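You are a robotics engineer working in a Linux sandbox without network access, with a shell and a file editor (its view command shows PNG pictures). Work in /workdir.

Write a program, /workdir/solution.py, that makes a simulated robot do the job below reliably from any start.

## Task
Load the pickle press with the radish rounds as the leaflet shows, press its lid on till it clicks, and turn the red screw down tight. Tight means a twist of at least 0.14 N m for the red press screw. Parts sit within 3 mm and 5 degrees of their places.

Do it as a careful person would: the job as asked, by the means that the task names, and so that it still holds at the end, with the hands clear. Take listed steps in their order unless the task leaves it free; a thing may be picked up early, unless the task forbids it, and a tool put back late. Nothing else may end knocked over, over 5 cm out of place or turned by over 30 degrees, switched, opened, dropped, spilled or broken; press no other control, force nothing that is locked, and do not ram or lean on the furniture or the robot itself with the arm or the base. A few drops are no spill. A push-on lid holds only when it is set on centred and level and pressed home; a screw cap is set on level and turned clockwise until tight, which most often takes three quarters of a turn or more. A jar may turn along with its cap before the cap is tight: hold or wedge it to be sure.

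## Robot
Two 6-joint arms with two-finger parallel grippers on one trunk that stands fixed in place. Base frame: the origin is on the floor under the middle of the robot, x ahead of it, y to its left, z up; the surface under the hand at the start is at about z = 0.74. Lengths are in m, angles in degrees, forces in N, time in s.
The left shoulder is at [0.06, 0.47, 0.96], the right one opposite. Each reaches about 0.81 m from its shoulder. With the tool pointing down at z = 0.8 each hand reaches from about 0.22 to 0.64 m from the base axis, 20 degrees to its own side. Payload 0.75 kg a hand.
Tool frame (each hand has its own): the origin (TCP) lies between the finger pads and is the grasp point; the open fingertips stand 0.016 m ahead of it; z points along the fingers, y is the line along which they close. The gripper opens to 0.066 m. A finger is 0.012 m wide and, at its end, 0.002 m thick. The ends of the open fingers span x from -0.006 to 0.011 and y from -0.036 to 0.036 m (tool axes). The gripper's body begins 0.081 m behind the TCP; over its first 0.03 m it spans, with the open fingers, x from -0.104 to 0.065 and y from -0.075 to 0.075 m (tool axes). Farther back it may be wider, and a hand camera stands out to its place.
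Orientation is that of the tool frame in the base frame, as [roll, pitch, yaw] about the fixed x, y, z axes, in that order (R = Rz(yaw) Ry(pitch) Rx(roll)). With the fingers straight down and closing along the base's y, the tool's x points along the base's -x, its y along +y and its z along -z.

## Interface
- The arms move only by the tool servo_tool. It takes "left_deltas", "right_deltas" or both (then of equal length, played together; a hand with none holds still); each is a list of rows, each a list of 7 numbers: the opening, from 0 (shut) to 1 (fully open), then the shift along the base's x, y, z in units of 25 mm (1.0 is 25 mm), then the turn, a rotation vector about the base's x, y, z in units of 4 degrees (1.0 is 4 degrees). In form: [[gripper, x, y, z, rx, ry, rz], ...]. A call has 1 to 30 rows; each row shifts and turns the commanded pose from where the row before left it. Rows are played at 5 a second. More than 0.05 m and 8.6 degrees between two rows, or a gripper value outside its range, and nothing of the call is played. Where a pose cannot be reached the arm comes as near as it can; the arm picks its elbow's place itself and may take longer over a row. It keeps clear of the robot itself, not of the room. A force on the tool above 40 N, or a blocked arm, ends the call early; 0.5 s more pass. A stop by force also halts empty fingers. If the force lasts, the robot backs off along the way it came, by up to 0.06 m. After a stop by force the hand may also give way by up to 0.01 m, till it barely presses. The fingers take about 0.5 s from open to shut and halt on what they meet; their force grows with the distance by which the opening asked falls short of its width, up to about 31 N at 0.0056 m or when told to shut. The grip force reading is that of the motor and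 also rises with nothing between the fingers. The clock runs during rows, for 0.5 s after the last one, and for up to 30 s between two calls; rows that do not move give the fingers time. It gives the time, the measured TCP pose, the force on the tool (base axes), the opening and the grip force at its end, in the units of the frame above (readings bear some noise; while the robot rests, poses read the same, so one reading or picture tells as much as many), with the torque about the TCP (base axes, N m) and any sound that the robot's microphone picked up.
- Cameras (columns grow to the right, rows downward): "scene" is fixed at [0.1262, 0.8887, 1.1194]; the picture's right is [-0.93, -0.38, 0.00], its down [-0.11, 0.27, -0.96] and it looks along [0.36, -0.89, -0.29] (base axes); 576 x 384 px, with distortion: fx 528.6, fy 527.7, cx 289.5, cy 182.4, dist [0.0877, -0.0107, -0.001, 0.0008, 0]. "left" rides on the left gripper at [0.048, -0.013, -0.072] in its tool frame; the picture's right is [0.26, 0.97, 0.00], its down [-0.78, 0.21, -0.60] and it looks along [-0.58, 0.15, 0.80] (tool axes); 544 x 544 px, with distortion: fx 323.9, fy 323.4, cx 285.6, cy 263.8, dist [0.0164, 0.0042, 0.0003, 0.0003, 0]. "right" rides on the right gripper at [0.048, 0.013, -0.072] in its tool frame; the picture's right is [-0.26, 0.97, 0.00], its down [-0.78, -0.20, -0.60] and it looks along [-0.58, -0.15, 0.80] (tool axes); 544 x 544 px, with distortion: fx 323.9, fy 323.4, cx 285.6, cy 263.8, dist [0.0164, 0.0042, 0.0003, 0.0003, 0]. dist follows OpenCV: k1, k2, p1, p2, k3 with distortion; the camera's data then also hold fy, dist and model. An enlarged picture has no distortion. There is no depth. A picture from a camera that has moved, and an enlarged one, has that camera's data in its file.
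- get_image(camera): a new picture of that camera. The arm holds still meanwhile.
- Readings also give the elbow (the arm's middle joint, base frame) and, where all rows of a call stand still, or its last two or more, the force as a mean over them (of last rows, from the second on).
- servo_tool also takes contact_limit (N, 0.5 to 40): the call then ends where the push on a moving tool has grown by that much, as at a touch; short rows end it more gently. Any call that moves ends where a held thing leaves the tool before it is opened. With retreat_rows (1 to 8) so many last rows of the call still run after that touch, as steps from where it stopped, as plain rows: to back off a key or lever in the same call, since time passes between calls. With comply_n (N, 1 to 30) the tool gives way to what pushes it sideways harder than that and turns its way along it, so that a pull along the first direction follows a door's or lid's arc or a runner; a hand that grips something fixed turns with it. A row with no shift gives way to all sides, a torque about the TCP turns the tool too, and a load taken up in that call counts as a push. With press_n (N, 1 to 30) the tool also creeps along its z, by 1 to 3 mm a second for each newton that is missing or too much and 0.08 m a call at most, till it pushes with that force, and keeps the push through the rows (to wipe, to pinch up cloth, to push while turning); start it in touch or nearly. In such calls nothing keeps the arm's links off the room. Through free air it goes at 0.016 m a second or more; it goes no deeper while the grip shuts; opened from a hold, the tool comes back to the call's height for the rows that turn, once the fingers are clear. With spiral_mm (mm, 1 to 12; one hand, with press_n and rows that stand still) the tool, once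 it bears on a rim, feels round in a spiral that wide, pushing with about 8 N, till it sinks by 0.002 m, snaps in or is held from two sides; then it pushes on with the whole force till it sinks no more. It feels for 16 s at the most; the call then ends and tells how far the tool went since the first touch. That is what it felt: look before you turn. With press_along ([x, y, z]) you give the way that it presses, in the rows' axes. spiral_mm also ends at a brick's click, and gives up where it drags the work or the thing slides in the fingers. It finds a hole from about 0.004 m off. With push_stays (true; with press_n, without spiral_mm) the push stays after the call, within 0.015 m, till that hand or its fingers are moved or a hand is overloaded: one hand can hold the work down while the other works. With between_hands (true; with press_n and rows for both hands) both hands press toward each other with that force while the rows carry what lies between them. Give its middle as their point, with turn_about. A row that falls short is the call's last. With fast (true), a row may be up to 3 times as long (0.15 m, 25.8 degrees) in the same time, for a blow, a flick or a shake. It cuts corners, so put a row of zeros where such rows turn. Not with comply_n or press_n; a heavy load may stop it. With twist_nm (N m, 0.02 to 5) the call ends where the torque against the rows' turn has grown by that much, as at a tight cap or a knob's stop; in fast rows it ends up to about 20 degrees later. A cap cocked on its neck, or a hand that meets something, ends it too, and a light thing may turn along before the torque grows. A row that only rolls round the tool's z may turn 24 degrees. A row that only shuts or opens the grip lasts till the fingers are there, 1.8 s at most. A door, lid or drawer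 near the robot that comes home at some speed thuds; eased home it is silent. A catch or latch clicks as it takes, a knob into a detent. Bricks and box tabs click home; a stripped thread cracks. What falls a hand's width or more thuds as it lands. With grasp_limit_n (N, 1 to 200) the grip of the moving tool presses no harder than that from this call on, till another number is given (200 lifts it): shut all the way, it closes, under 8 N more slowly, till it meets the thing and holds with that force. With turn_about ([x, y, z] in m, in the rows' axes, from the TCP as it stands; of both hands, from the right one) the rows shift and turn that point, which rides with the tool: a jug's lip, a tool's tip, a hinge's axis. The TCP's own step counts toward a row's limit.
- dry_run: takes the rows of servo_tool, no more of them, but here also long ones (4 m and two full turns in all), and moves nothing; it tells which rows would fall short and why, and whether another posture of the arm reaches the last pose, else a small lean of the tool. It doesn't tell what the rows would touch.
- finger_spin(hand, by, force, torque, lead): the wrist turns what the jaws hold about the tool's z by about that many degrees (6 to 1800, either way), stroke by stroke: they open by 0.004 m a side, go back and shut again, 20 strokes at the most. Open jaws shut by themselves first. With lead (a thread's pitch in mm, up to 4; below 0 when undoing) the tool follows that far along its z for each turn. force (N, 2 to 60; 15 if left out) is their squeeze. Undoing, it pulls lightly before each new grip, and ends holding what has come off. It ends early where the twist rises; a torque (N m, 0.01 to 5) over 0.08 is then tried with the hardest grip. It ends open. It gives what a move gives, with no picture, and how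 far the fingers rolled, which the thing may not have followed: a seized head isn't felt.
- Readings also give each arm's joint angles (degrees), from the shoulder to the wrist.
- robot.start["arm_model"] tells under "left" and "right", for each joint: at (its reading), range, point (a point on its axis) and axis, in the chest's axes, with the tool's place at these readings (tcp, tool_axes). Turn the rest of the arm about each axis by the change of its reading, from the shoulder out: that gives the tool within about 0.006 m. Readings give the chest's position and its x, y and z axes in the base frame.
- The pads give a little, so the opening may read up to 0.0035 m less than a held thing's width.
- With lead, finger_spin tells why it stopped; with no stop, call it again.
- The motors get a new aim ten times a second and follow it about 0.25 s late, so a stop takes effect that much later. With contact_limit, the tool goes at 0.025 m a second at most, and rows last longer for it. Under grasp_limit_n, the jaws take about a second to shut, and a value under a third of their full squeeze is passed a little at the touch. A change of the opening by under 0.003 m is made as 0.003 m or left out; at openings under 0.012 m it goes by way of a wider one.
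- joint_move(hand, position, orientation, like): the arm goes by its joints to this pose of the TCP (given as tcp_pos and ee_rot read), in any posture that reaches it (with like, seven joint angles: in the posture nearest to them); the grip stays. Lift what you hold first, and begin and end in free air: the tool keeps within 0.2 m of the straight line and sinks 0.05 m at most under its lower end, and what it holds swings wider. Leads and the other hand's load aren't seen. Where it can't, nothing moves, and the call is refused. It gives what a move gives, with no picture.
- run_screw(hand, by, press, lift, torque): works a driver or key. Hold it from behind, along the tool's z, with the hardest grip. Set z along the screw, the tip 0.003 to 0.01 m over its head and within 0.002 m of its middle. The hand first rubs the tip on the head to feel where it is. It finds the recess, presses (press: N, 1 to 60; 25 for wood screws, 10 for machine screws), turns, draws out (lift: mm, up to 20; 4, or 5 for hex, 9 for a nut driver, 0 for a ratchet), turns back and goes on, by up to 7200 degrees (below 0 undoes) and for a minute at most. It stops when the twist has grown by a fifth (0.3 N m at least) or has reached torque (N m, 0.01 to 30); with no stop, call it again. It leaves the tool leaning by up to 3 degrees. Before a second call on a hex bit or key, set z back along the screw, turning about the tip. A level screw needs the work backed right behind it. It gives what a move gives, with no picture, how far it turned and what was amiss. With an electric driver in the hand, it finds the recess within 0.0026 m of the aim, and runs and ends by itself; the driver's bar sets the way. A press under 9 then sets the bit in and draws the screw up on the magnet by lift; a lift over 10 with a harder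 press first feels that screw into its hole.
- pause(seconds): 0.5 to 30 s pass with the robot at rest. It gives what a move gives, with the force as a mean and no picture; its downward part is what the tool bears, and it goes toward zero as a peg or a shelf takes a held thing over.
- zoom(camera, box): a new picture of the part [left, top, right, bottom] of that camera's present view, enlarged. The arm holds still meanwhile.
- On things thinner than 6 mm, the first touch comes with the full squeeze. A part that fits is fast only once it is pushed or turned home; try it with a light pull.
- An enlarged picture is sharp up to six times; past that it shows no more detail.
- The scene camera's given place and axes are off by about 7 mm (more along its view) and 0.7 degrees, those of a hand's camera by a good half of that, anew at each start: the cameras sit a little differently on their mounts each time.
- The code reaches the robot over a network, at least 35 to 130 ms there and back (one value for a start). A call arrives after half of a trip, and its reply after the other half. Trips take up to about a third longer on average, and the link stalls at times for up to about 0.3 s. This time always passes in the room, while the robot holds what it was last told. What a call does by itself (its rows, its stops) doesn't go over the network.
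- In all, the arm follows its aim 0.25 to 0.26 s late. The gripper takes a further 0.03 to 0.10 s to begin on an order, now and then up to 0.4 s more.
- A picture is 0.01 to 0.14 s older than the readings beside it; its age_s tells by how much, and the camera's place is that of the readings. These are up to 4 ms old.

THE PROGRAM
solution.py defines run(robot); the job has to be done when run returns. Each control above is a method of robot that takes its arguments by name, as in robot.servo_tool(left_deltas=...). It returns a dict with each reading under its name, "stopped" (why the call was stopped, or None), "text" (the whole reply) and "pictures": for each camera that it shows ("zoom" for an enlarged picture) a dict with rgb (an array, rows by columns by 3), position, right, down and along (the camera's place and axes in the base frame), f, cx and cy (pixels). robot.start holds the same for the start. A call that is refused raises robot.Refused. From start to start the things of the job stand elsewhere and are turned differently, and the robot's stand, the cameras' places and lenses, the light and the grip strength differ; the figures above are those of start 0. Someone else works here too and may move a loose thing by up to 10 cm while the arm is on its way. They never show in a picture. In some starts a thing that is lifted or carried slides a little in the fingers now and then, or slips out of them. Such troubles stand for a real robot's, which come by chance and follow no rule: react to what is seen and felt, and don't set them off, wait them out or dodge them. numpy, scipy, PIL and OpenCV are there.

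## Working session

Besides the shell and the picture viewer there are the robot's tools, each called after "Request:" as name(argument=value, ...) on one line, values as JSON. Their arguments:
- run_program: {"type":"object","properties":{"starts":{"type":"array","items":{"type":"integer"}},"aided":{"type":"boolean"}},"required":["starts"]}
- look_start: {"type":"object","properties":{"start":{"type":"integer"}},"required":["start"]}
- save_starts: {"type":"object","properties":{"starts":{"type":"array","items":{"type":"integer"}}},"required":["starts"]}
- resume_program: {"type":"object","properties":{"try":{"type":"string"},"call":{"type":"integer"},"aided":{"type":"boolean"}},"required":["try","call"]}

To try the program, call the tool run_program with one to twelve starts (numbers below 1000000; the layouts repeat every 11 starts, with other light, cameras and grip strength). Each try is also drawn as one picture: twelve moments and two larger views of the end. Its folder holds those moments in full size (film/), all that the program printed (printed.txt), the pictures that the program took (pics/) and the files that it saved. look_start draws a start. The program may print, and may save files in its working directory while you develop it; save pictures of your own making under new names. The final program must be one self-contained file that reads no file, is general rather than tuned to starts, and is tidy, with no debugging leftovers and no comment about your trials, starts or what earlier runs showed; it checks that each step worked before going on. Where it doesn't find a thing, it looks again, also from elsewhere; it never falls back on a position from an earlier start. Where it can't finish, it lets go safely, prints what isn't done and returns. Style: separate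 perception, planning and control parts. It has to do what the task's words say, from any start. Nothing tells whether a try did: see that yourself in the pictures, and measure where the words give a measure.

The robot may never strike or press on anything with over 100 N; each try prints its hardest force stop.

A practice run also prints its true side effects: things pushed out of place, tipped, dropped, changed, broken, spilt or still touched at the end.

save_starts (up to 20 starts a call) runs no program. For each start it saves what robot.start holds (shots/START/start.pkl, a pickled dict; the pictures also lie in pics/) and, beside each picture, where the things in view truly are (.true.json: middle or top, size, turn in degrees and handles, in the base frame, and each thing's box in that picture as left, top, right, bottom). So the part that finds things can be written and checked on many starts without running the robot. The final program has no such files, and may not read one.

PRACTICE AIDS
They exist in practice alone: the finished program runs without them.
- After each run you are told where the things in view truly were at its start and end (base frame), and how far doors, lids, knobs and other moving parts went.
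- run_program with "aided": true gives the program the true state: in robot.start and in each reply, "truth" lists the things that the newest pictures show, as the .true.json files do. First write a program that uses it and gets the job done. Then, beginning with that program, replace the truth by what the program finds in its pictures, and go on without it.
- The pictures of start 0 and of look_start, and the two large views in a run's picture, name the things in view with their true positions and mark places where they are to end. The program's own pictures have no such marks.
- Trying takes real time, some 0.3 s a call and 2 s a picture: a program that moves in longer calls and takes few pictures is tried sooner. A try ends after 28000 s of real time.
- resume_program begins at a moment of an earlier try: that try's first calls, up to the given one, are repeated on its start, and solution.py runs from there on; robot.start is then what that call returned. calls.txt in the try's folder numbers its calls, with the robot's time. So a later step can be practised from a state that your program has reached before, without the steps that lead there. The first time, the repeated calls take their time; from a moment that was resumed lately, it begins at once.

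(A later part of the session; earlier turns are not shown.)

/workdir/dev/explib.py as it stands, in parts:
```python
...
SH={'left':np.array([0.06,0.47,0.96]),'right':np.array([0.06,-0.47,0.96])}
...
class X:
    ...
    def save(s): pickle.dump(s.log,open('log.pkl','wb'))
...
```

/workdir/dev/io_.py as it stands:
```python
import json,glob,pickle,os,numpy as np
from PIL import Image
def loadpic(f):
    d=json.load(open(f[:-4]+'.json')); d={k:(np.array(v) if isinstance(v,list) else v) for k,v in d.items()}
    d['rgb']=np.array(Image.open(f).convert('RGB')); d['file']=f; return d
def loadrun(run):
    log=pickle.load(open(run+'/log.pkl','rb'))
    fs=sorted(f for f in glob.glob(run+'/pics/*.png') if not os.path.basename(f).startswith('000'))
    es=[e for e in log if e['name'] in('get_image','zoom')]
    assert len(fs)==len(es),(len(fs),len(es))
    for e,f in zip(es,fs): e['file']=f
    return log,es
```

View /workdir/tmp/m.png

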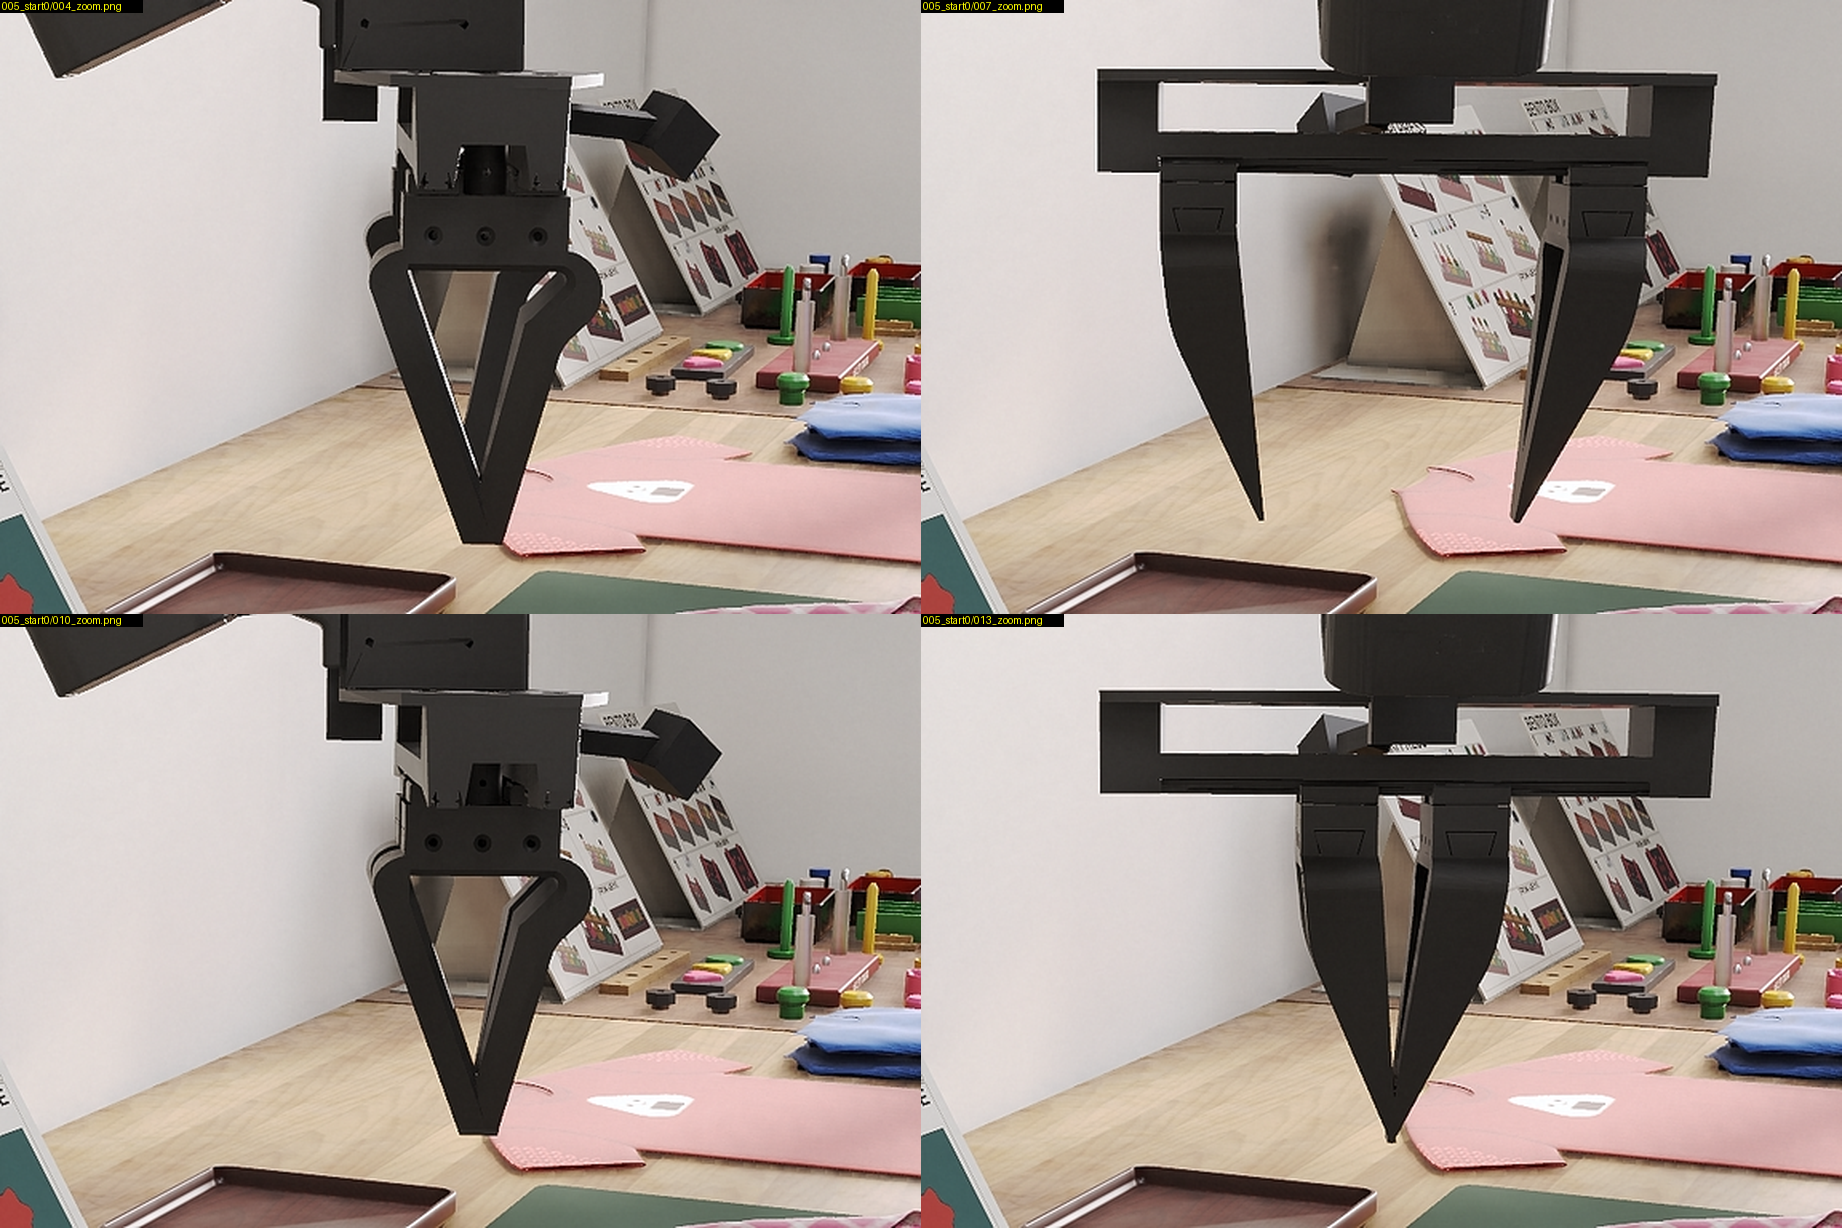

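```bash
cd /workdir
mkdir -p src; cat > src/a_geometry.py <<'EOF'
# ----------------------------------------------------------------------------
# Geometry: rigid poses and the shapes of the parts
# ----------------------------------------------------------------------------
MM = 1e-3
DEG = np.pi / 180
UP = np.array([0.0, 0.0, 1.0])


def unit(v):
    v = np.asarray(v, float)
    return v / np.maximum(np.linalg.norm(v, axis=-1, keepdims=True), 1e-12)


def rot(vector):
    """Rotation matrix of a rotation vector (radians)."""
    return cv2.Rodrigues(np.array(vector, float))[0]


def rotvec(matrix):
    return Rotation.from_matrix(matrix).as_rotvec()


def rx(a):
    c, s = np.cos(a), np.sin(a)
    return np.array([[1, 0, 0], [0, c, -s], [0, s, c]])


def ry(a):
    c, s = np.cos(a), np.sin(a)
    return np.array([[c, 0, s], [0, 1, 0], [-s, 0, c]])


def rz(a):
    c, s = np.cos(a), np.sin(a)
    return np.array([[c, -s, 0], [s, c, 0], [0, 0, 1]])


def pose(position=(0, 0, 0), rotation=np.eye(3)):
    T = np.eye(4)
    T[:3, :3], T[:3, 3] = rotation, position
    return T


def inverse(T):
    return pose(-T[:3, :3].T @ T[:3, 3], T[:3, :3].T)


def carry(T, points):
    return np.asarray(points) @ T[:3, :3].T + T[:3, 3]


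def nudged(T, step):
    """Pose shifted by step[:3] and turned about its own origin by step[3:]."""
    return pose(T[:3, 3] + step[:3], rot(step[3:6]) @ T[:3, :3])


def raised(T, height):
    return pose(T[:3, 3] + height * UP, T[:3, :3])


def offset(T, start):
    """The step for which nudged(start, step) is T."""
    return np.r_[T[:3, 3] - start[:3, 3], rotvec(T[:3, :3] @ start[:3, :3].T)]


def wrap(angle, period=2 * np.pi):
    return (angle + period / 2) % period - period / 2


def yaw_of(T):
    return np.arctan2(T[1, 0] - T[0, 1], T[0, 0] + T[1, 1])


def tilt_of(T):
    return np.arccos(np.clip(T[2, 2], -1, 1))


def circle(radius, count=36):
    a = np.arange(count) * 2 * np.pi / count
    return (radius * np.array([np.cos(a), np.sin(a)])).T


def rounded(half_x, half_y, radius):
    """Outline of a rectangle with round corners, anticlockwise."""
    arc = np.linspace(0, np.pi / 2, 5)
    return np.concatenate([
        np.c_[sx * (half_x - radius) + radius * np.cos(arc + k * np.pi / 2),
              sy * (half_y - radius) + radius * np.sin(arc + k * np.pi / 2)]
        for k, (sx, sy) in enumerate([(1, 1), (-1, 1), (-1, -1), (1, -1)])])


def oblong(half_x, half_y):
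    return np.array([[1, 1], [-1, 1], [-1, -1], [1, -1]]) * [half_x, half_y]


def ring(outline, z):
    return np.c_[outline, np.full(len(outline), z)]


class Shape:
    """A part as the cameras see it: faces that hide, and points on its edges.

    It is built in millimetres. Each edge point has a tangent, the normals of
    the two faces that meet there, a colour and a kind.
    """
    SOLID, PRINTED, BAND = range(3)

    def __init__(self, round_about_z=False):
        self.round_about_z = round_about_z
        self.triangles = np.zeros((0, 3, 3))
        self.dots = np.zeros((0, 3))
        self._rows = []

    def _edge(self, a, b, first, second, colour, kind):
        count = int(np.ceil(np.linalg.norm(b - a) / 2.6))
        for s in (np.arange(count) + 0.5) / count:
            self._rows.append(((a + s * (b - a)) * MM, unit(b - a), first, second, colour, kind))

    def loft(self, rings, colour, hides=True, shows=True):
        """A solid through equal-sized anticlockwise rings, from the bottom up."""
        rings = np.array(rings, float)
        after = np.roll(rings, -1, axis=1)
        sides = unit(np.cross(after[1:] - rings[:-1], rings[1:] - after[:-1]))
        normals = [np.tile(-UP, (rings.shape[1], 1)), *sides, np.tile(UP, (rings.shape[1], 1))]
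        for level in range(len(rings) if shows else 0):
            for k in range(rings.shape[1]):
                self._edge(rings[level, k], after[level, k], normals[level][k],
                           normals[level + 1][k], colour, self.SOLID)
                if level < len(sides):
                    self._edge(rings[level, k], rings[level + 1, k], sides[level][k],
                               sides[level][k - 1], colour, self.SOLID)
        if hides:
            faces = [np.stack([rings[:-1], after[:-1], after[1:]], 2).reshape(-1, 3, 3),
                     np.stack([rings[:-1], after[1:], rings[1:]], 2).reshape(-1, 3, 3)]
            for end in (0, -1):
                middle = np.tile(rings[end].mean(0), (rings.shape[1], 1))
                faces.append(np.stack([rings[end], after[end], middle], 1))
            self.triangles = np.concatenate([self.triangles] + [f * MM for f in faces])
        return self

    def prism(self, outline, bottom, top, colour, **options):
        return self.loft([ring(outline, bottom), ring(outline, top)], colour, **options)

    def line(self, outline, z, colour, kind=PRINTED):
        """A closed line on a level face, with that colour on its left."""
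        points = ring(outline, z)
        for a, b in zip(points, np.roll(points, -1, axis=0)):
            self._edge(a, b, UP, UP, colour, kind)
        return self

    def done(self):
        (self.points, self.tangents, self.first, self.second,
         self.colours, self.kinds) = map(np.array, zip(*self._rows))
        return self
EOF
cat > dev/shapes0.py <<'EOF'
G0=dict(lid_half=58,lid_z0=8,lid_z1=13,lid_skirt=54,boss_r=18,lid_top=34,hole_r=8.7,
 pl_half=52.5,pl_z1=4,knob_r=12,pl_top=22,
 rk_half=53,rk_z1=4,rib_l=48,rib_t=2,rk_top=25,low_l=48,low_z=12,dot=15,dot0=10,
 tub_half=58,tub_r=7,tub_top=66,tub_in=55,
 rad_r=19.3,rad_top=22,pink_r=15,
 sh_r=7,sh_l=40,tip_r=4,tip_l=4,star_o=24,star_i=19,star_t=16,
 f_x=2.5,f_w=4.8,f_ws=0.37,f_t=0.7,f_ts=0.49,f_is=0.095,f_z=16,f_y=0)
def make(G):
    g=type('g',(),G); S={}
    S['lid']=(Shape().prism(oblong(g.lid_half,g.lid_half),g.lid_z0,g.lid_z1,'teal').prism(oblong(g.lid_skirt,g.lid_skirt),0,g.lid_z0,'teal')
        .prism(circle(g.boss_r),g.lid_z1,g.lid_top,'teal').line(circle(g.hole_r)[::-1],g.lid_top,'teal').done())
    S['plate']=Shape().prism(rounded(g.pl_half,g.pl_half,2),0,g.pl_z1,'yellow').prism(circle(g.knob_r),g.pl_z1,g.pl_top,'yellow').done()
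    r=Shape().prism(rounded(g.rk_half,g.rk_half,2),0,g.rk_z1,'white').prism(oblong(g.rib_l,g.rib_t),g.rk_z1,g.rk_top,'white').prism(oblong(g.rib_t,g.low_l),g.rk_z1,g.low_z,'white').done()
    a=[s*(g.dot0+k*g.dot) for s in(-1,1) for k in range(3)]; r.dots=np.array([[x,y,g.rk_z1] for x in a for y in a])*MM; S['rack']=r
    m=(g.tub_half+g.tub_in)/2
    S['tub']=Shape().prism(rounded(g.tub_half,g.tub_half,g.tub_r),0,g.tub_top,'clear',hides=False).line(rounded(m,m,g.tub_r-1.5),g.tub_top,'any',Shape.BAND).done()
    S['radish']=Shape(True).prism(circle(g.rad_r),0,g.rad_top,'radish').line(circle(g.pink_r),g.rad_top,'pink').done()
    a=np.arange(48)*2*np.pi/48; star=circle((g.star_o+g.star_i)/2+(g.star_o-g.star_i)/2*np.cos(6*a),48)
    S['screw']=Shape().prism(star,0,g.star_t,'red').loft([ring(circle(g.tip_r,24),-g.sh_l),ring(circle(g.sh_r,24),g.tip_l-g.sh_l),ring(circle(g.sh_r,24),0)],'white').done()
    return S
def finger(G,sign):
    g=type('g',(),G); rings=[]
    for h,w,t in ((85,20,25.5),(70,20,25.5),(67,26,25.4),(61,27,25),(52,g.f_w+g.f_ws*52,24.3),(42,g.f_w+g.f_ws*42,g.f_t+g.f_ts*42),(0,g.f_w,g.f_t)):
        i=g.f_is*min(h,70); y=sorted([sign*(i+g.f_y),sign*(t+g.f_y)])
        rings.append([[g.f_x+w,y[1],g.f_z-h],[g.f_x-w,y[1],g.f_z-h],[g.f_x-w,y[0],g.f_z-h],[g.f_x+w,y[0],g.f_z-h]])
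    return Shape().loft(rings,'dark').done()
EOF
cat > dev/base.py <<'EOF'
import numpy as np, cv2, sys, pickle, json, time
from scipy.spatial.transform import Rotation
from scipy import ndimage
sys.path.insert(0,'/workdir/dev')
from io_ import *
np.set_printoptions(precision=3,suppress=True,linewidth=200)
EOF
cat > tmp/a.py <<'EOF'
exec(open('dev/base.py').read())
# colour statistics across starts: sample true object tops in scene+hand pictures
import colorsys
ims=[]
for f,boxes in [('runs/005_start0/pics/024_zoom.png',[(230,120,310,200),(380,300,460,380)]),('runs/005_start0/pics/043_zoom.png',[(100,170,180,250)]),('runs/004_start11/pics/047_left.png',[(150,190,230,270)]),('shots/4/pics/000_left.png',[(100,100,180,180)])]:
    im=np.array(Image.open(f).convert('RGB'))
    for b in boxes: ims.append(cv2.resize(im[b[1]:b[3],b[0]:b[2]],None,fx=4.5,fy=4.5,interpolation=cv2.INTER_NEAREST))
Image.fromarray(np.hstack(ims)).save('tmp/m.png')
EOF
python3 tmp/a.py
```

```text
(no output)
```

View /workdir/tmp/m.png

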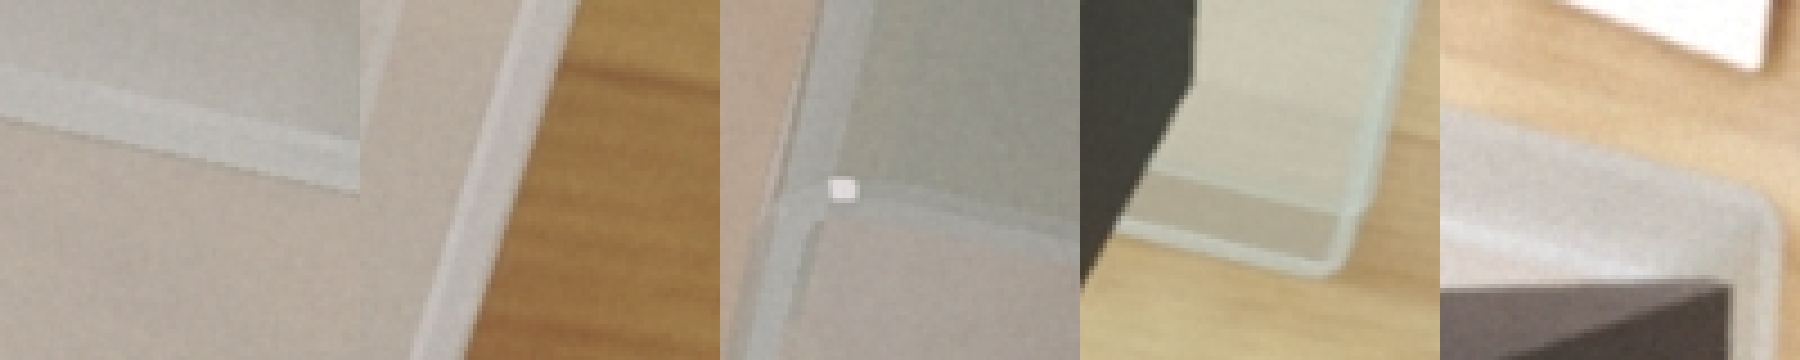

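```bash
cd /workdir; cat > src/c_vision.py <<'EOF'
# ----------------------------------------------------------------------------
# Perception, part 1: fitting a shape to a picture
# ----------------------------------------------------------------------------
# For each colour, the mix of red, green and blue that rises on entering it.
CONTRAST = {"teal": (-1.0, 0.5, 0.5), "yellow": (-0.5, 1.4, -0.9), "white": (-0.2, 0.1, 0.8),
            "clear": (-1.3, 0.0, 1.3), "green": (-0.9, 1.6, -0.7), "pink": (0.5, -1.0, 0.3),
            "red": (0.9, -1.1, 0.0), "dark": (-0.4, -0.4, -0.3), "any": (0.6, 0.6, 0.6)}


class Picture:
    """A picture and its lens. Points are given in the camera's own frame."""

    def __init__(self, data):
        self.rgb = np.asarray(data["rgb"])
        self.smooth = cv2.GaussianBlur(self.rgb.astype(np.float32), (0, 0), 0.9)
        self.size = np.array(self.rgb.shape[1::-1])
        self.focal = np.array([data["f"], data.get("fy", data["f"])], float)
        self.centre = np.array([data["cx"], data["cy"]], float) - PIXEL_SHIFT
        self.dist = np.array(data.get("dist", np.zeros(5)), float)
        axes = np.array([data["right"], data["down"], data["along"]], float).T
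        self.stated = pose(data["position"], Rotation.from_matrix(axes).as_matrix())

    def project(self, points):
        flat = np.clip(points[..., :2] / np.maximum(points[..., 2:], 1e-3), -2, 2)
        x, y = flat[..., 0], flat[..., 1]
        k1, k2, p1, p2, k3 = self.dist
        r2 = x * x + y * y
        gain = 1 + r2 * (k1 + r2 * (k2 + r2 * k3))
        bent = np.stack([x * gain + 2 * p1 * x * y + p2 * (r2 + 2 * x * x),
                         y * gain + 2 * p2 * x * y + p1 * (r2 + 2 * y * y)], -1)
        return bent * self.focal + self.centre

    def rays(self, pixels):
        matrix = np.eye(3)
        matrix[[0, 1], [0, 1]], matrix[:2, 2] = self.focal, self.centre
        flat = cv2.undistortPoints(np.array(pixels, float).reshape(-1, 1, 2), matrix, self.dist)
        return np.c_[flat[:, 0], np.ones(len(flat))]

    def shows(self, points, margin=4):
        pixels = self.project(points)
        return ((points[..., 2] > 0.02) & (pixels > margin).all(-1)
                & (pixels < self.size - 1 - margin).all(-1))

    def colour_at(self, pixels):
        grid = pixels.astype(np.float32).reshape(len(pixels), -1, 2)
        values = cv2.remap(self.smooth, grid, None, cv2.INTER_LINEAR,
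                           borderMode=cv2.BORDER_REPLICATE)
        return values.reshape(*pixels.shape[:-1], 3)


def behind(points, triangles, slack=0.4 * MM):
    """Which of the points lie behind a triangle, seen from the origin."""
    if not len(triangles) or not len(points):
        return np.zeros(len(points), bool)
    a, b, c = triangles.transpose(1, 0, 2)
    planes = np.stack([np.cross(b, c), np.cross(c, a), np.cross(a, b)])
    volume = np.einsum("ij,ij->i", a, planes[0])
    solid = np.abs(volume) > 1e-14
    planes = (planes[:, solid] / volume[solid, None]).astype(np.float32)
    nearer = points * (1 - slack / np.linalg.norm(points, axis=1, keepdims=True))
    weights = planes @ nearer.T.astype(np.float32)
    return ((weights.min(0) >= 0) & (weights.sum(0) > 1)).any(0)


class Outline:
    """The edge points of a shape that a picture should show, if it lies at T."""

    def __init__(self, picture, shape, T, screens):
        self.picture, self.shape, self.T = picture, shape, T
        points = carry(T, shape.points)
        eye = unit(inverse(T)[:3, 3] - shape.points)
        facing = np.c_[(shape.first * eye).sum(1), (shape.second * eye).sum(1)]
        contour = facing.prod(1) < 0
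        printed = (shape.kinds == Shape.PRINTED) & (facing[:, 0] > 0.2)
        crease = (facing.min(1) > 0.1) & ((shape.first * shape.second).sum(1) < 0.6)
        index = np.flatnonzero((contour | printed | crease) & picture.shows(points))
        cells = np.round(picture.project(points[index]) / 5).astype(int) @ [1, 1000]
        index = index[np.unique(cells * 2 + contour[index], return_index=True)[1]]

        own = carry(T, shape.triangles)
        index = index[~behind(points[index], own)]
        outward = (shape.first + shape.second)[index]
        outward[printed[index]] = np.cross(shape.tangents[index], UP)[printed[index]]
        across = unit(np.cross(points[index], shape.tangents[index] @ T[:3, :3].T))
        across *= np.sign((across * (outward @ T[:3, :3].T)).sum(1))[:, None]
        pixel = points[index, 2:] / picture.focal[0]
        keep = ~(behind(points[index] + 3 * pixel * across, screens)
                 | behind(points[index] - 3 * pixel * across, screens))
        index, across, pixel = index[keep], across[keep], pixel[keep]

        self.index, self.points = index, points[index]
        on_itself = behind(3 * (self.points + 1.5 * pixel * across), own)
        self.signed = ((contour[index] & ~on_itself) | printed[index]) & (
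            shape.colours[index] != "any")
        self.pixels = picture.project(self.points)
        along = unit(picture.project(self.points + MM * shape.tangents[index] @ T[:3, :3].T)
                     - self.pixels)
        self.normals = along[:, ::-1] * [1, -1]
        self.normals *= np.sign(((picture.project(self.points + pixel * across) - self.pixels)
                                 * self.normals).sum(1))[:, None]
        self.slopes = np.einsum("ni,nij->nj", self.normals, self._slopes(self.points))

        dots = carry(T, shape.dots)
        index = np.flatnonzero(picture.shows(dots, 10))
        for corner in oblong(2.2 * MM, 2.2 * MM):
            index = index[~behind(carry(T, shape.dots[index] + [*corner, 0]),
                                  np.concatenate([own, screens]))]
        self.dot_index, self.dots = index, dots[index]

    def _slopes(self, points):
        """Pixel motion of the points for a step of the shape's pose."""
        arms = points - self.T[:3, 3]
        motions = [np.tile(axis, (len(points), 1)) for axis in np.eye(3)]
        motions += [np.cross(axis, arms) for axis in np.eye(3)]
        here = self.picture.project(points)
        return np.stack([(self.picture.project(points + 1e-5 * m) - here) / 1e-5
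                         for m in motions], -1)

    def edges(self, reach):
        """Strength and exact offset of the picture's edges along each normal."""
        steps = np.arange(-reach - 2, reach + 3)
        line = self.pixels[:, None] + steps[:, None] * self.normals[:, None]
        along = self.normals[:, None, ::-1] * [1, -1]
        profile = sum(self.picture.colour_at(line + k * along) for k in (-1.5, 0, 1.5)) / 3
        change = (profile[:, :-2] - profile[:, 2:]) / 2
        mix = np.array([CONTRAST[c] for c in self.shape.colours[self.index]])
        rise = np.where(self.signed[:, None], np.einsum("nsc,nc->ns", change, mix),
                        np.linalg.norm(change, axis=2))
        left, middle, right = rise[:, :-2], rise[:, 1:-1], rise[:, 2:]
        peak = (middle >= left) & (middle > right) & (middle > 2.0)
        exact = steps[2:-2] + 0.5 * (right - left) / np.maximum(2 * middle - left - right, 1e-6)
        half = np.where(self.signed, 8.0, 5.0)[:, None]
        return peak * middle ** 2 / (middle ** 2 + half ** 2), np.where(peak, exact, 1e3)

    def dot_offsets(self):
        """Offsets to the dark dots nearest their places, with slopes, as rows."""
        if not len(self.dots):
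            return np.zeros(0), np.zeros((0, 6)), self.dot_index
        grid = np.stack(np.meshgrid(*[np.linspace(-7, 7, 43) * MM] * 2), -1).reshape(-1, 2)
        spots = self.dots[:, None] + grid @ self.T[:3, :2].T
        pixels = self.picture.project(spots)
        shade = self.picture.colour_at(pixels).sum(-1).reshape(-1, 43, 43)
        dip = (ndimage.gaussian_filter(shade, (0, 6, 6), mode="nearest")
               - ndimage.gaussian_filter(shade, (0, 3, 3), mode="nearest")).reshape(len(shade), -1)
        best = np.where(np.abs(grid).max(1) < 4.5 * MM, dip, -1).argmax(1)
        spread = np.linalg.norm(grid - grid[best, None], axis=2)
        shade = shade.reshape(dip.shape)
        rim = np.where((spread > 2.2 * MM) & (spread < 2.8 * MM), shade, np.inf).min(1)
        depth = np.clip(rim[:, None] - shade, 0, None) * (spread < 2.2 * MM)
        good = (depth.max(1) > 12) & (np.abs(grid[best]).max(1) < 4.2 * MM)
        found = (pixels * depth[..., None]).sum(1)[good] / depth.sum(1)[good, None]
        return ((found - self.picture.project(self.dots[good])).ravel(),
                self._slopes(self.dots[good]).reshape(-1, 6), self.dot_index[good])


def search(outline, covariance, rng):
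    """The step, among those that the covariance allows, that meets most edges."""
    spread = np.sqrt(np.einsum("ni,ij,nj->n", outline.slopes, covariance, outline.slopes))
    reach = int(np.clip(3 * np.percentile(spread, 90), 5, 90))
    strength = outline.edges(reach)[0] * np.where(outline.signed, 1, 0.3)[:, None]
    root = np.linalg.cholesky(covariance)
    slopes = outline.slopes @ root
    draws = 1.3 * rng.standard_normal((2500, 6))
    draws[0] = 0
    width = max(reach / 14, 1.2)
    for _ in range(5):
        span = np.arange(-int(3 * width), int(3 * width) + 1)
        gain = np.exp(ndimage.grey_dilation(np.log(strength + 1e-4), mode="nearest",
                                            structure=-(span[None] / width) ** 2 / 2))
        gain[:, [0, -1]] = 0
        where = np.clip(np.rint(draws @ slopes.T).astype(int) + reach, 0, 2 * reach)
        score = gain[np.arange(len(gain)), where].mean(1) - 0.004 * (draws ** 2).sum(1)
        elite = draws[np.argsort(-score)[:25]]
        scatter = np.linalg.inv(4 * np.eye(6) + slopes.T @ slopes / len(slopes) / width ** 2)
        draws = np.concatenate([elite, np.repeat(elite, 25, 0) + rng.standard_normal((625, 6))
                                @ np.linalg.cholesky(scatter).T * 0.6])
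        width = max(0.65 * width, 1.0)
    return root @ elite[0]


class Fit:
    """A shape's pose in a camera's frame, as fitted to the picture's edges.

    information and pull are the normal equations of the picture alone at T;
    share is the part of the expected outline that was really found.
    """

    def __init__(self, picture, shape, guess, covariance, screens):
        self.T, self.share, self.count = guess, 0.0, 0
        outline = Outline(picture, shape, guess, screens)
        self.expected = int(outline.signed.sum()) + 2 * len(outline.dots)
        if self.expected < 8 or len(outline.index) < 4:
            return
        covariance = covariance + np.diag([1e-8] * 3 + [1e-6] * 3)
        self.T = nudged(guess, search(outline, covariance, np.random.default_rng(0)))
        prior = np.linalg.inv(covariance)
        for widths in ((3.0, 2.2, 1.6), (1.6, 1.2, 1.0), (1.0, 0.9, 0.8)):
            outline = Outline(picture, shape, self.T, screens)
            if len(outline.index) < 4:
                return
            strength, offsets = outline.edges(7)
            dots, dot_slopes, self.dot_index = outline.dot_offsets()
            slopes = np.concatenate([outline.slopes, dot_slopes])
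            trust = np.r_[np.where(outline.signed, 1.0, 0.25), np.full(len(dots), 4.0)]
            rows, step = np.arange(len(offsets)), np.zeros(6)
            for width in widths:
                moved = slopes @ step
                match = strength * np.exp(-((offsets - moved[rows, None]) / width) ** 2 / 2)
                best = match.argmax(1)
                measured = np.r_[offsets[rows, best], dots]
                match = np.r_[match[rows, best],
                              1 / (1 + ((dots - moved[len(rows):]) / (2 * width)) ** 4)]
                weighted = slopes.T * (trust * match / 0.6 ** 2)
                information, pull = weighted @ slopes, weighted @ measured
                step = np.linalg.solve(information + prior, pull - prior @ offset(self.T, guess))
            self.T = nudged(self.T, step)
        self.information, self.pull = information, pull - information @ step
        self.outline, self.match, self.measured = outline, match, measured
        sure = np.r_[outline.signed, np.ones(len(dots), bool)]
        self.expected = int(outline.signed.sum()) + 2 * len(outline.dots)
        self.count = int((match[sure] > 0.25).sum())
        self.share = self.count / max(self.expected, 1)
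EOF
python3 - <<'EOF'
import re
s=open('/workdir/src/a_geometry.py').read()
s=s.replace("SOLID, PRINTED, BAND = range(3)","SOLID, PRINTED = range(2)").replace("def line(self, outline, z, colour, kind=PRINTED):","def line(self, outline, z, colour):").replace("self._edge(a, b, UP, UP, colour, kind)","self._edge(a, b, UP, UP, colour, self.PRINTED)")
s=s.replace("    def __init__(self, round_about_z=False):\n        self.round_about_z = round_about_z\n","    def __init__(self):\n")
open('/workdir/src/a_geometry.py','w').write(s)
s=open('/workdir/dev/shapes0.py').read()
s=s.replace(".line(rounded(m,m,g.tub_r-1.5),g.tub_top,'any',Shape.BAND)",".line(rounded(g.tub_in,g.tub_in,g.tub_r-3),g.tub_top,'any')").replace("Shape(True)","Shape()").replace("'radish').line","'green').line").replace(".line(circle(g.hole_r)[::-1],g.lid_top,'teal')",".line(circle(g.hole_r),g.lid_top,'any')")
open('/workdir/dev/shapes0.py','w').write(s)
EOF
cat > dev/cal1.py <<'EOF'
exec(open('dev/base.py').read()); PIXEL_SHIFT=0.0
for f in('src/a_geometry.py','src/c_vision.py','dev/shapes0.py'): exec(open(f).read())
S=make(G0); FG={s:finger(G0,s) for s in(1,-1)}
OB={'lid':('lid',0.455,0.261,0.74,-86),'plate':('plate',0.314,0.222,0.74,-88),'rack':('rack',0.31,0.095,0.74,-88),'tub':('tub',0.442,0.082,0.74,-90),'r1':('radish',0.576,0.023,0.74,0),'r2':('radish',0.58,-0.048,0.74,0),'r3':('radish',0.408,-0.05,0.748,0)}
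W={k:pose(v[1:4],rz(v[4]*DEG)) for k,v in OB.items()}; SH={k:v[0] for k,v in OB.items()}
ax=np.array([np.cos(-6*DEG),np.sin(-6*DEG),0]); W['screw']=pose(np.array([0.598,0.239,0.7615])+ax*0.012,np.array([np.cross(UP,ax),UP,ax]).T); SH['screw']='screw'
def toolT(st,h): return pose(st[h+'_tcp_pos'],Rotation.from_euler('xyz',st[h+'_ee_rot'],degrees=True).as_matrix())
def jac(f,n=6):
    T0=f(np.zeros(n)); return np.stack([offset(f(np.eye(n)[i]*1e-6),T0)/1e-6 for i in range(n)],1)
def draw(pic,fits,sc=1):
    im=cv2.resize(pic.rgb,None,fx=sc,fy=sc,interpolation=cv2.INTER_CUBIC)
    for F in fits:
        if not hasattr(F,'outline'): continue
        o=F.outline
        for p,m,sg in zip(pic.project(carry(F.T,o.shape.points[o.index])),F.match,o.signed):
            cv2.circle(im,tuple(np.round(((p+.5)*sc-.5)*8).astype(int)),7,((0,255,0) if sg else (0,0,255)) if m>0.25 else ((255,0,0) if sg else (255,128,255)),-1,cv2.LINE_AA,3)
        for p in pic.project(carry(F.T,o.shape.dots[F.dot_index])): cv2.circle(im,tuple(np.round(((p+.5)*sc-.5)*8).astype(int)),10,(0,255,255),-1,cv2.LINE_AA,3)
    return im
def solve(pic,h,st,C0=None,P0=None):
    C=pic.stated.copy() if C0 is None else C0
    P=np.diag(([8e-3]*3+[2.5*DEG]*3) if h!='scene' else [7e-3]*3+[0.7*DEG]*3)**2 if P0 is None else P0
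    fits={}; fs=np.zeros((0,3,3))
    if h!='scene':
        Tt=inverse(pic.stated)@toolT(st,h); w=st[h+'_width']/2
        for s in(1,-1):
            F=Fit(pic,FG[s],Tt@pose([0,s*w,0]),np.diag([2e-3]*3+[.5*DEG]*3)**2,np.zeros((0,3,3))); fits['f%d'%s]=F
            fs=np.concatenate([fs,carry(F.T,FG[s].triangles)])
    todo=list(W)
    for rep in range(2):
      vis={k:pic.shows(carry(inverse(C)@W[k],S[SH[k]].points)).mean()*{'lid':3,'plate':2.5,'rack':2,'tub':1.5}.get(k,1) for k in todo}
      for k in sorted(todo,key=lambda k:-vis[k]):
        rel=lambda d,C=C:inverse(nudged(C,d))@W[k]
        J=jac(rel); fl=np.diag([.6e-3]*3+[.4*DEG]*3)**2
        scr=np.concatenate([fs]+[carry(inverse(C)@W[j],S[SH[j]].triangles) for j in W if j!=k])
        F=Fit(pic,S[SH[k]],rel(np.zeros(6)),J@P@J.T+fl*4,scr); fits[k]=F
        if F.share>0.55 and F.count>20:
            A=np.linalg.inv(np.eye(6)+F.information@fl); L=A@F.information; eta=A@F.pull; d=np.zeros(6)
            for it in range(3):
                J=jac(lambda e:rel(d+e)); r=offset(rel(d),F.T); Hh=J.T@L@J+np.linalg.inv(P)
                d=d+np.linalg.solve(Hh,J.T@(eta-L@r)-np.linalg.solve(P,d))
            C=nudged(C,d); P=np.linalg.inv(Hh); todo.remove(k); F.ok=True
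    return C,P,fits
if __name__=='__main__':
    res=[]; ims=[]
    for run in sys.argv[1:]:
        log,es=loadrun(run); lastC={}
        for e in es:
            h=e['args']['camera']
            if e['tag'] in('finger','fingers','leaf'): continue
            pic=Picture(loadpic(e['file'])); t=time.time()
            C,P,fits=solve(pic,h,e['state'],*(lastC[h] if e['name']=='zoom' else ()))
            if e['name']!='zoom': lastC[h]=(C,P+np.diag([1e-3]*3+[.2*DEG]*3)**2)
            o=offset(C,pic.stated); print(e['file'][5:],(o[:3]*1e3).round(1),(o[3:]/DEG).round(1),' '.join(f'{k}:{F.share:.2f}' for k,F in fits.items() if F.count),'%.1fs'%(time.time()-t))
            res.append((run,e,C,P)); ims.append(draw(pic,fits.values()))
    pickle.dump(res,open('tmp/cal1.pkl','wb'))
    for k in range(0,len(ims),12):
        b=ims[k:k+12]; b+=[b[0]*0]*(12-len(b)); Image.fromarray(np.vstack([np.hstack(b[i:i+4]) for i in(0,4,8)])).save(f'tmp/c{k//12}.png')
EOF
python3 dev/cal1.py runs/005_start0 runs/004_start0 | cut -c1-190
```

```text
005_start0/pics/022_left.png [-4.5  0.1  1.6] [ 1.6 -0.8  0.3] f1:0.61 f-1:0.73 lid:1.00 plate:1.00 rack:1.00 tub:1.00 r1:0.69 screw:0.92 0.2s
005_start0/pics/023_zoom.png [-3.2  0.4  0.8] [ 1.5 -0.6  0.4] f-1:0.75 rack:1.00 plate:0.97 tub:1.00 0.2s
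005_start0/pics/024_zoom.png [-4.5  0.4  1.8] [ 1.5 -0.8  0.3] f-1:1.00 tub:0.99 r1:0.74 rack:1.00 lid:1.00 plate:1.00 screw:1.00 0.2s
005_start0/pics/026_left.png [-2.9  0.1  3.2] [ 1.5 -0.5  0.9] f1:0.64 f-1:0.73 lid:1.00 tub:1.00 plate:1.00 r1:0.91 screw:1.00 r3:0.97 rack:1.00 0.3s
005_start0/pics/027_zoom.png [-2.3 -0.4  2.8] [ 1.5 -0.4  0.9] f-1:0.73 tub:0.92 r1:0.97 lid:1.00 rack:1.00 0.1s
005_start0/pics/028_zoom.png [-5.7  2.2  6.5] [ 1.1 -0.4  0.8] f-1:1.00 r1:0.77 0.1s
005_start0/pics/030_left.png [-5.2 -0.6  1.1] [ 1.9 -0.7  0.1] f1:0.66 f-1:0.69 lid:1.00 plate:0.98 rack:1.00 screw:0.85 0.2s
005_start0/pics/031_zoom.png [-4.7 -1.   0.9] [ 2.1 -0.5  0.1] f-1:0.72 plate:1.00 lid:1.00 rack:1.00 0.1s
005_start0/pics/032_zoom.png [-5.2 -0.6  1.9] [ 1.9 -0.6  0.1] lid:1.00 plate:1.00 screw:1.00 0.1s
005_start0/pics/035_left.png [-3.9 -5.2  2.2] [ 2.7 -0.2  0.7] f1:0.71 f-1:0.69 lid:1.00 screw:0.96 tub:1.00 0.1s
005_start0/pics/036_zoom.png [-3.9 -5.2  2.2] [ 2.7 -0.2  0.7] screw:0.54 0.1s
005_start0/pics/038_left.png [-2.3  2.6  4.2] [ 1.3 -0.9  0.7] f1:0.67 f-1:0.63 lid:1.00 tub:0.39 r1:0.55 r2:0.61 screw:0.97 0.2s
005_start0/pics/039_zoom.png [1.8 2.9 2.9] [1.2 0.3 0.3] screw:0.61 0.1s
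005_start0/pics/042_left.png [-2.3  4.   2.3] [ 1.3 -0.6  0.4] f1:0.63 f-1:0.63 lid:1.00 rack:0.76 plate:0.74 tub:0.77 r1:0.56 r2:0.48 r3:0.16 0.2s
005_start0/pics/043_zoom.png [-1.2  5.7  2.9] [ 1.2 -0.4  0.1] f1:0.89 tub:0.71 r2:0.75 r3:0.54 r1:0.76 rack:0.97 0.2s
005_start0/pics/044_zoom.png [-1.7  5.3  2.2] [ 1.3 -0.3  0.5] f-1:0.61 rack:0.84 tub:0.70 plate:0.99 r3:0.14 0.1s
004_start0/pics/045_left.png [-5.5  0.9  1. ] [ 1.4 -0.9  0.9] f1:0.67 f-1:0.69 lid:1.00 plate:1.00 tub:0.77 r3:0.93 screw:0.93 rack:1.00 0.2s
004_start0/pics/047_left.png [-5.3  0.4  2.8] [ 1.8 -0.7  0.9] f1:0.67 f-1:0.71 lid:1.00 plate:1.00 rack:1.00 tub:0.82 r3:0.85 screw:0.97 0.2s
004_start0/pics/049_left.png [-3.8  0.3  3.9] [ 1.8 -1.2  0.7] f1:0.50 f-1:0.70 lid:1.00 plate:1.00 rack:1.00 tub:0.82 r1:0.67 r2:0.67 screw:0.96 0.2s
004_start0/pics/052_left.png [-5.   3.7  0.9] [ 1.2 -1.1  0.5] f1:0.55 f-1:0.73 lid:1.00 plate:0.99 rack:0.98 tub:0.84 r1:0.42 r2:0.53 screw:1.00 0.2s
004_start0/pics/054_left.png [-4.4 -0.6  0.1] [ 1.5 -0.6  0.4] f1:0.67 f-1:0.67 lid:1.00 plate:1.00 screw:0.91 tub:1.00 rack:1.00 0.1s
004_start0/pics/057_left.png [-2.   5.2  3.1] [ 1.  -1.   0.7] f1:0.61 f-1:0.62 lid:1.00 plate:0.78 rack:0.79 tub:0.85 r2:0.60 r3:0.44 screw:0.95 0.3s
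004_start0/pics/059_left.png [3.9 0.9 2.8] [ 1.2 -0.2  0.6] f1:0.61 f-1:0.57 plate:0.72 rack:0.92 lid:1.00 tub:0.79 0.2s
004_start0/pics/062_left.png [ 2.1 -1.4  2.3] [ 1.1 -0.4  0.7] f1:0.48 f-1:0.61 lid:1.00 plate:0.94 rack:0.72 tub:0.59 0.2s
004_start0/pics/064_left.png [ 1.9 -0.6  2.7] [0.3 0.3 0.1] f1:0.48 f-1:0.69 lid:1.00 plate:0.98 rack:0.98 tub:0.56 r3:0.66 r1:0.93 screw:1.00 r2:1.00 0.2s
004_start0/pics/067_left.png [1.7 1.5 2.9] [0.8 0.  0.1] f1:0.66 f-1:0.59 rack:0.44 tub:0.61 r1:0.74 r2:0.59 r3:0.47 lid:1.00 plate:0.50 0.2s
004_start0/pics/069_left.png [-4.9  3.2 -0.4] [ 1.  -0.8  0.4] f1:0.52 f-1:0.67 lid:0.88 plate:1.00 rack:0.75 tub:0.97 r1:0.28 r2:0.42 screw:0.56 0.2s
004_start0/pics/072_left.png [-5.3  1.3  1.3] [ 1.3 -0.9  0.9] f1:0.65 f-1:0.73 lid:1.00 plate:1.00 tub:0.76 r3:0.98 screw:0.93 rack:1.00 0.2s
004_start0/pics/074_left.png [-4.8 -1.   1.3] [ 1.5 -0.8  0.5] f1:0.67 f-1:0.69 lid:1.00 plate:1.00 tub:0.93 r1:0.56 screw:0.95 rack:1.00 r3:1.00 0.2s
004_start0/pics/076_left.png [-4.7 -1.1  1.3] [ 1.5 -0.8  0.5] f1:0.66 f-1:0.71 lid:1.00 plate:1.00 tub:0.93 r1:0.50 screw:0.97 rack:1.00 r3:1.00 0.2s
004_start0/pics/079_left.png [-2.  -2.7  1.7] [ 1.3 -0.5  0.8] f1:0.65 f-1:0.65 lid:1.00 plate:0.85 screw:1.00 tub:1.00 rack:1.00 0.2s
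004_start0/pics/081_left.png [-2.9 -2.9  1. ] [ 1.1 -0.   0.5] f1:0.68 f-1:0.69 lid:1.00 tub:1.00 plate:1.00 r1:0.87 screw:0.95 rack:0.99 r2:0.82 0.2s
004_start0/pics/084_left.png [-0.   2.8  3.8] [ 1.2 -0.   0.8] f1:0.57 f-1:0.69 tub:0.90 r1:0.71 r2:0.67 r3:0.96 screw:0.96 lid:0.98 0.2s
004_start0/pics/086_left.png [-5.5  1.8  1.2] [ 1.3 -0.9  0.9] f1:0.68 f-1:0.73 lid:1.00 plate:1.00 tub:0.75 r3:0.89 screw:0.96 rack:1.00 0.2s
004_start0/pics/090_right.png [-9.2  9.6 -1.8] [ 1.8 -2.2  1.1] f1:0.61 f-1:0.63 rack:1.00 tub:1.00 r1:0.68 r2:0.61 r3:0.93 screw:0.89 plate:1.00 0.2s
004_start0/pics/092_right.png [-9.7 10.2 -1.8] [ 2.  -2.2  0.9] f1:0.66 f-1:0.69 lid:1.00 plate:1.00 rack:0.99 tub:1.00 r1:0.78 r2:0.73 r3:0.94 screw:0.96 0.2s
004_start0/pics/095_right.png [-10.7   5.7  -3.3] [ 2.3 -2.1  1.2] f1:0.69 f-1:0.64 lid:1.00 rack:1.00 tub:1.00 r1:0.69 r3:0.88 screw:0.93 0.2s
004_start0/pics/097_right.png [-10.5   3.8  -3. ] [ 2.1 -2.3  1.2] f1:0.57 f-1:0.64 lid:1.00 plate:1.00 rack:1.00 tub:1.00 r3:0.91 0.2s
004_start0/pics/100_right.png [-8.6  0.4  0.3] [ 2.1 -2.6  1.3] f1:0.56 f-1:0.63 lid:0.99 plate:1.00 rack:1.00 tub:1.00 0.2s
004_start0/pics/102_right.png [-7.9  1.8  4.2] [ 1.8 -2.9  1.2] f1:0.69 f-1:0.55 plate:1.00 lid:1.00 rack:1.00 tub:1.00 0.2s
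004_start0/pics/105_right.png [-7.9  0.5  0.4] [ 1.9 -2.6  1.1] f1:0.61 f-1:0.65 lid:0.97 plate:1.00 rack:1.00 screw:0.98 tub:1.00 0.2s
004_start0/pics/107_right.png [-8.  -4.8 -5.8] [ 2.9 -2.2  2.5] f1:0.67 f-1:0.66 lid:0.92 rack:0.67 tub:0.91 r1:0.63 r3:0.80 screw:1.00 0.3s
004_start0/pics/110_right.png [-9.7  8.2 -2.3] [ 2.2 -2.2  1.4] f1:0.69 f-1:0.66 rack:1.00 r1:0.61 r2:0.63 r3:0.86 tub:0.98 0.2s
004_start0/pics/112_right.png [-7.3 10.2 -0.9] [ 1.7 -2.   1.2] f1:0.69 f-1:0.69 rack:1.00 tub:1.00 r1:0.70 r2:0.57 r3:0.98 lid:1.00 plate:1.00 0.2s
```

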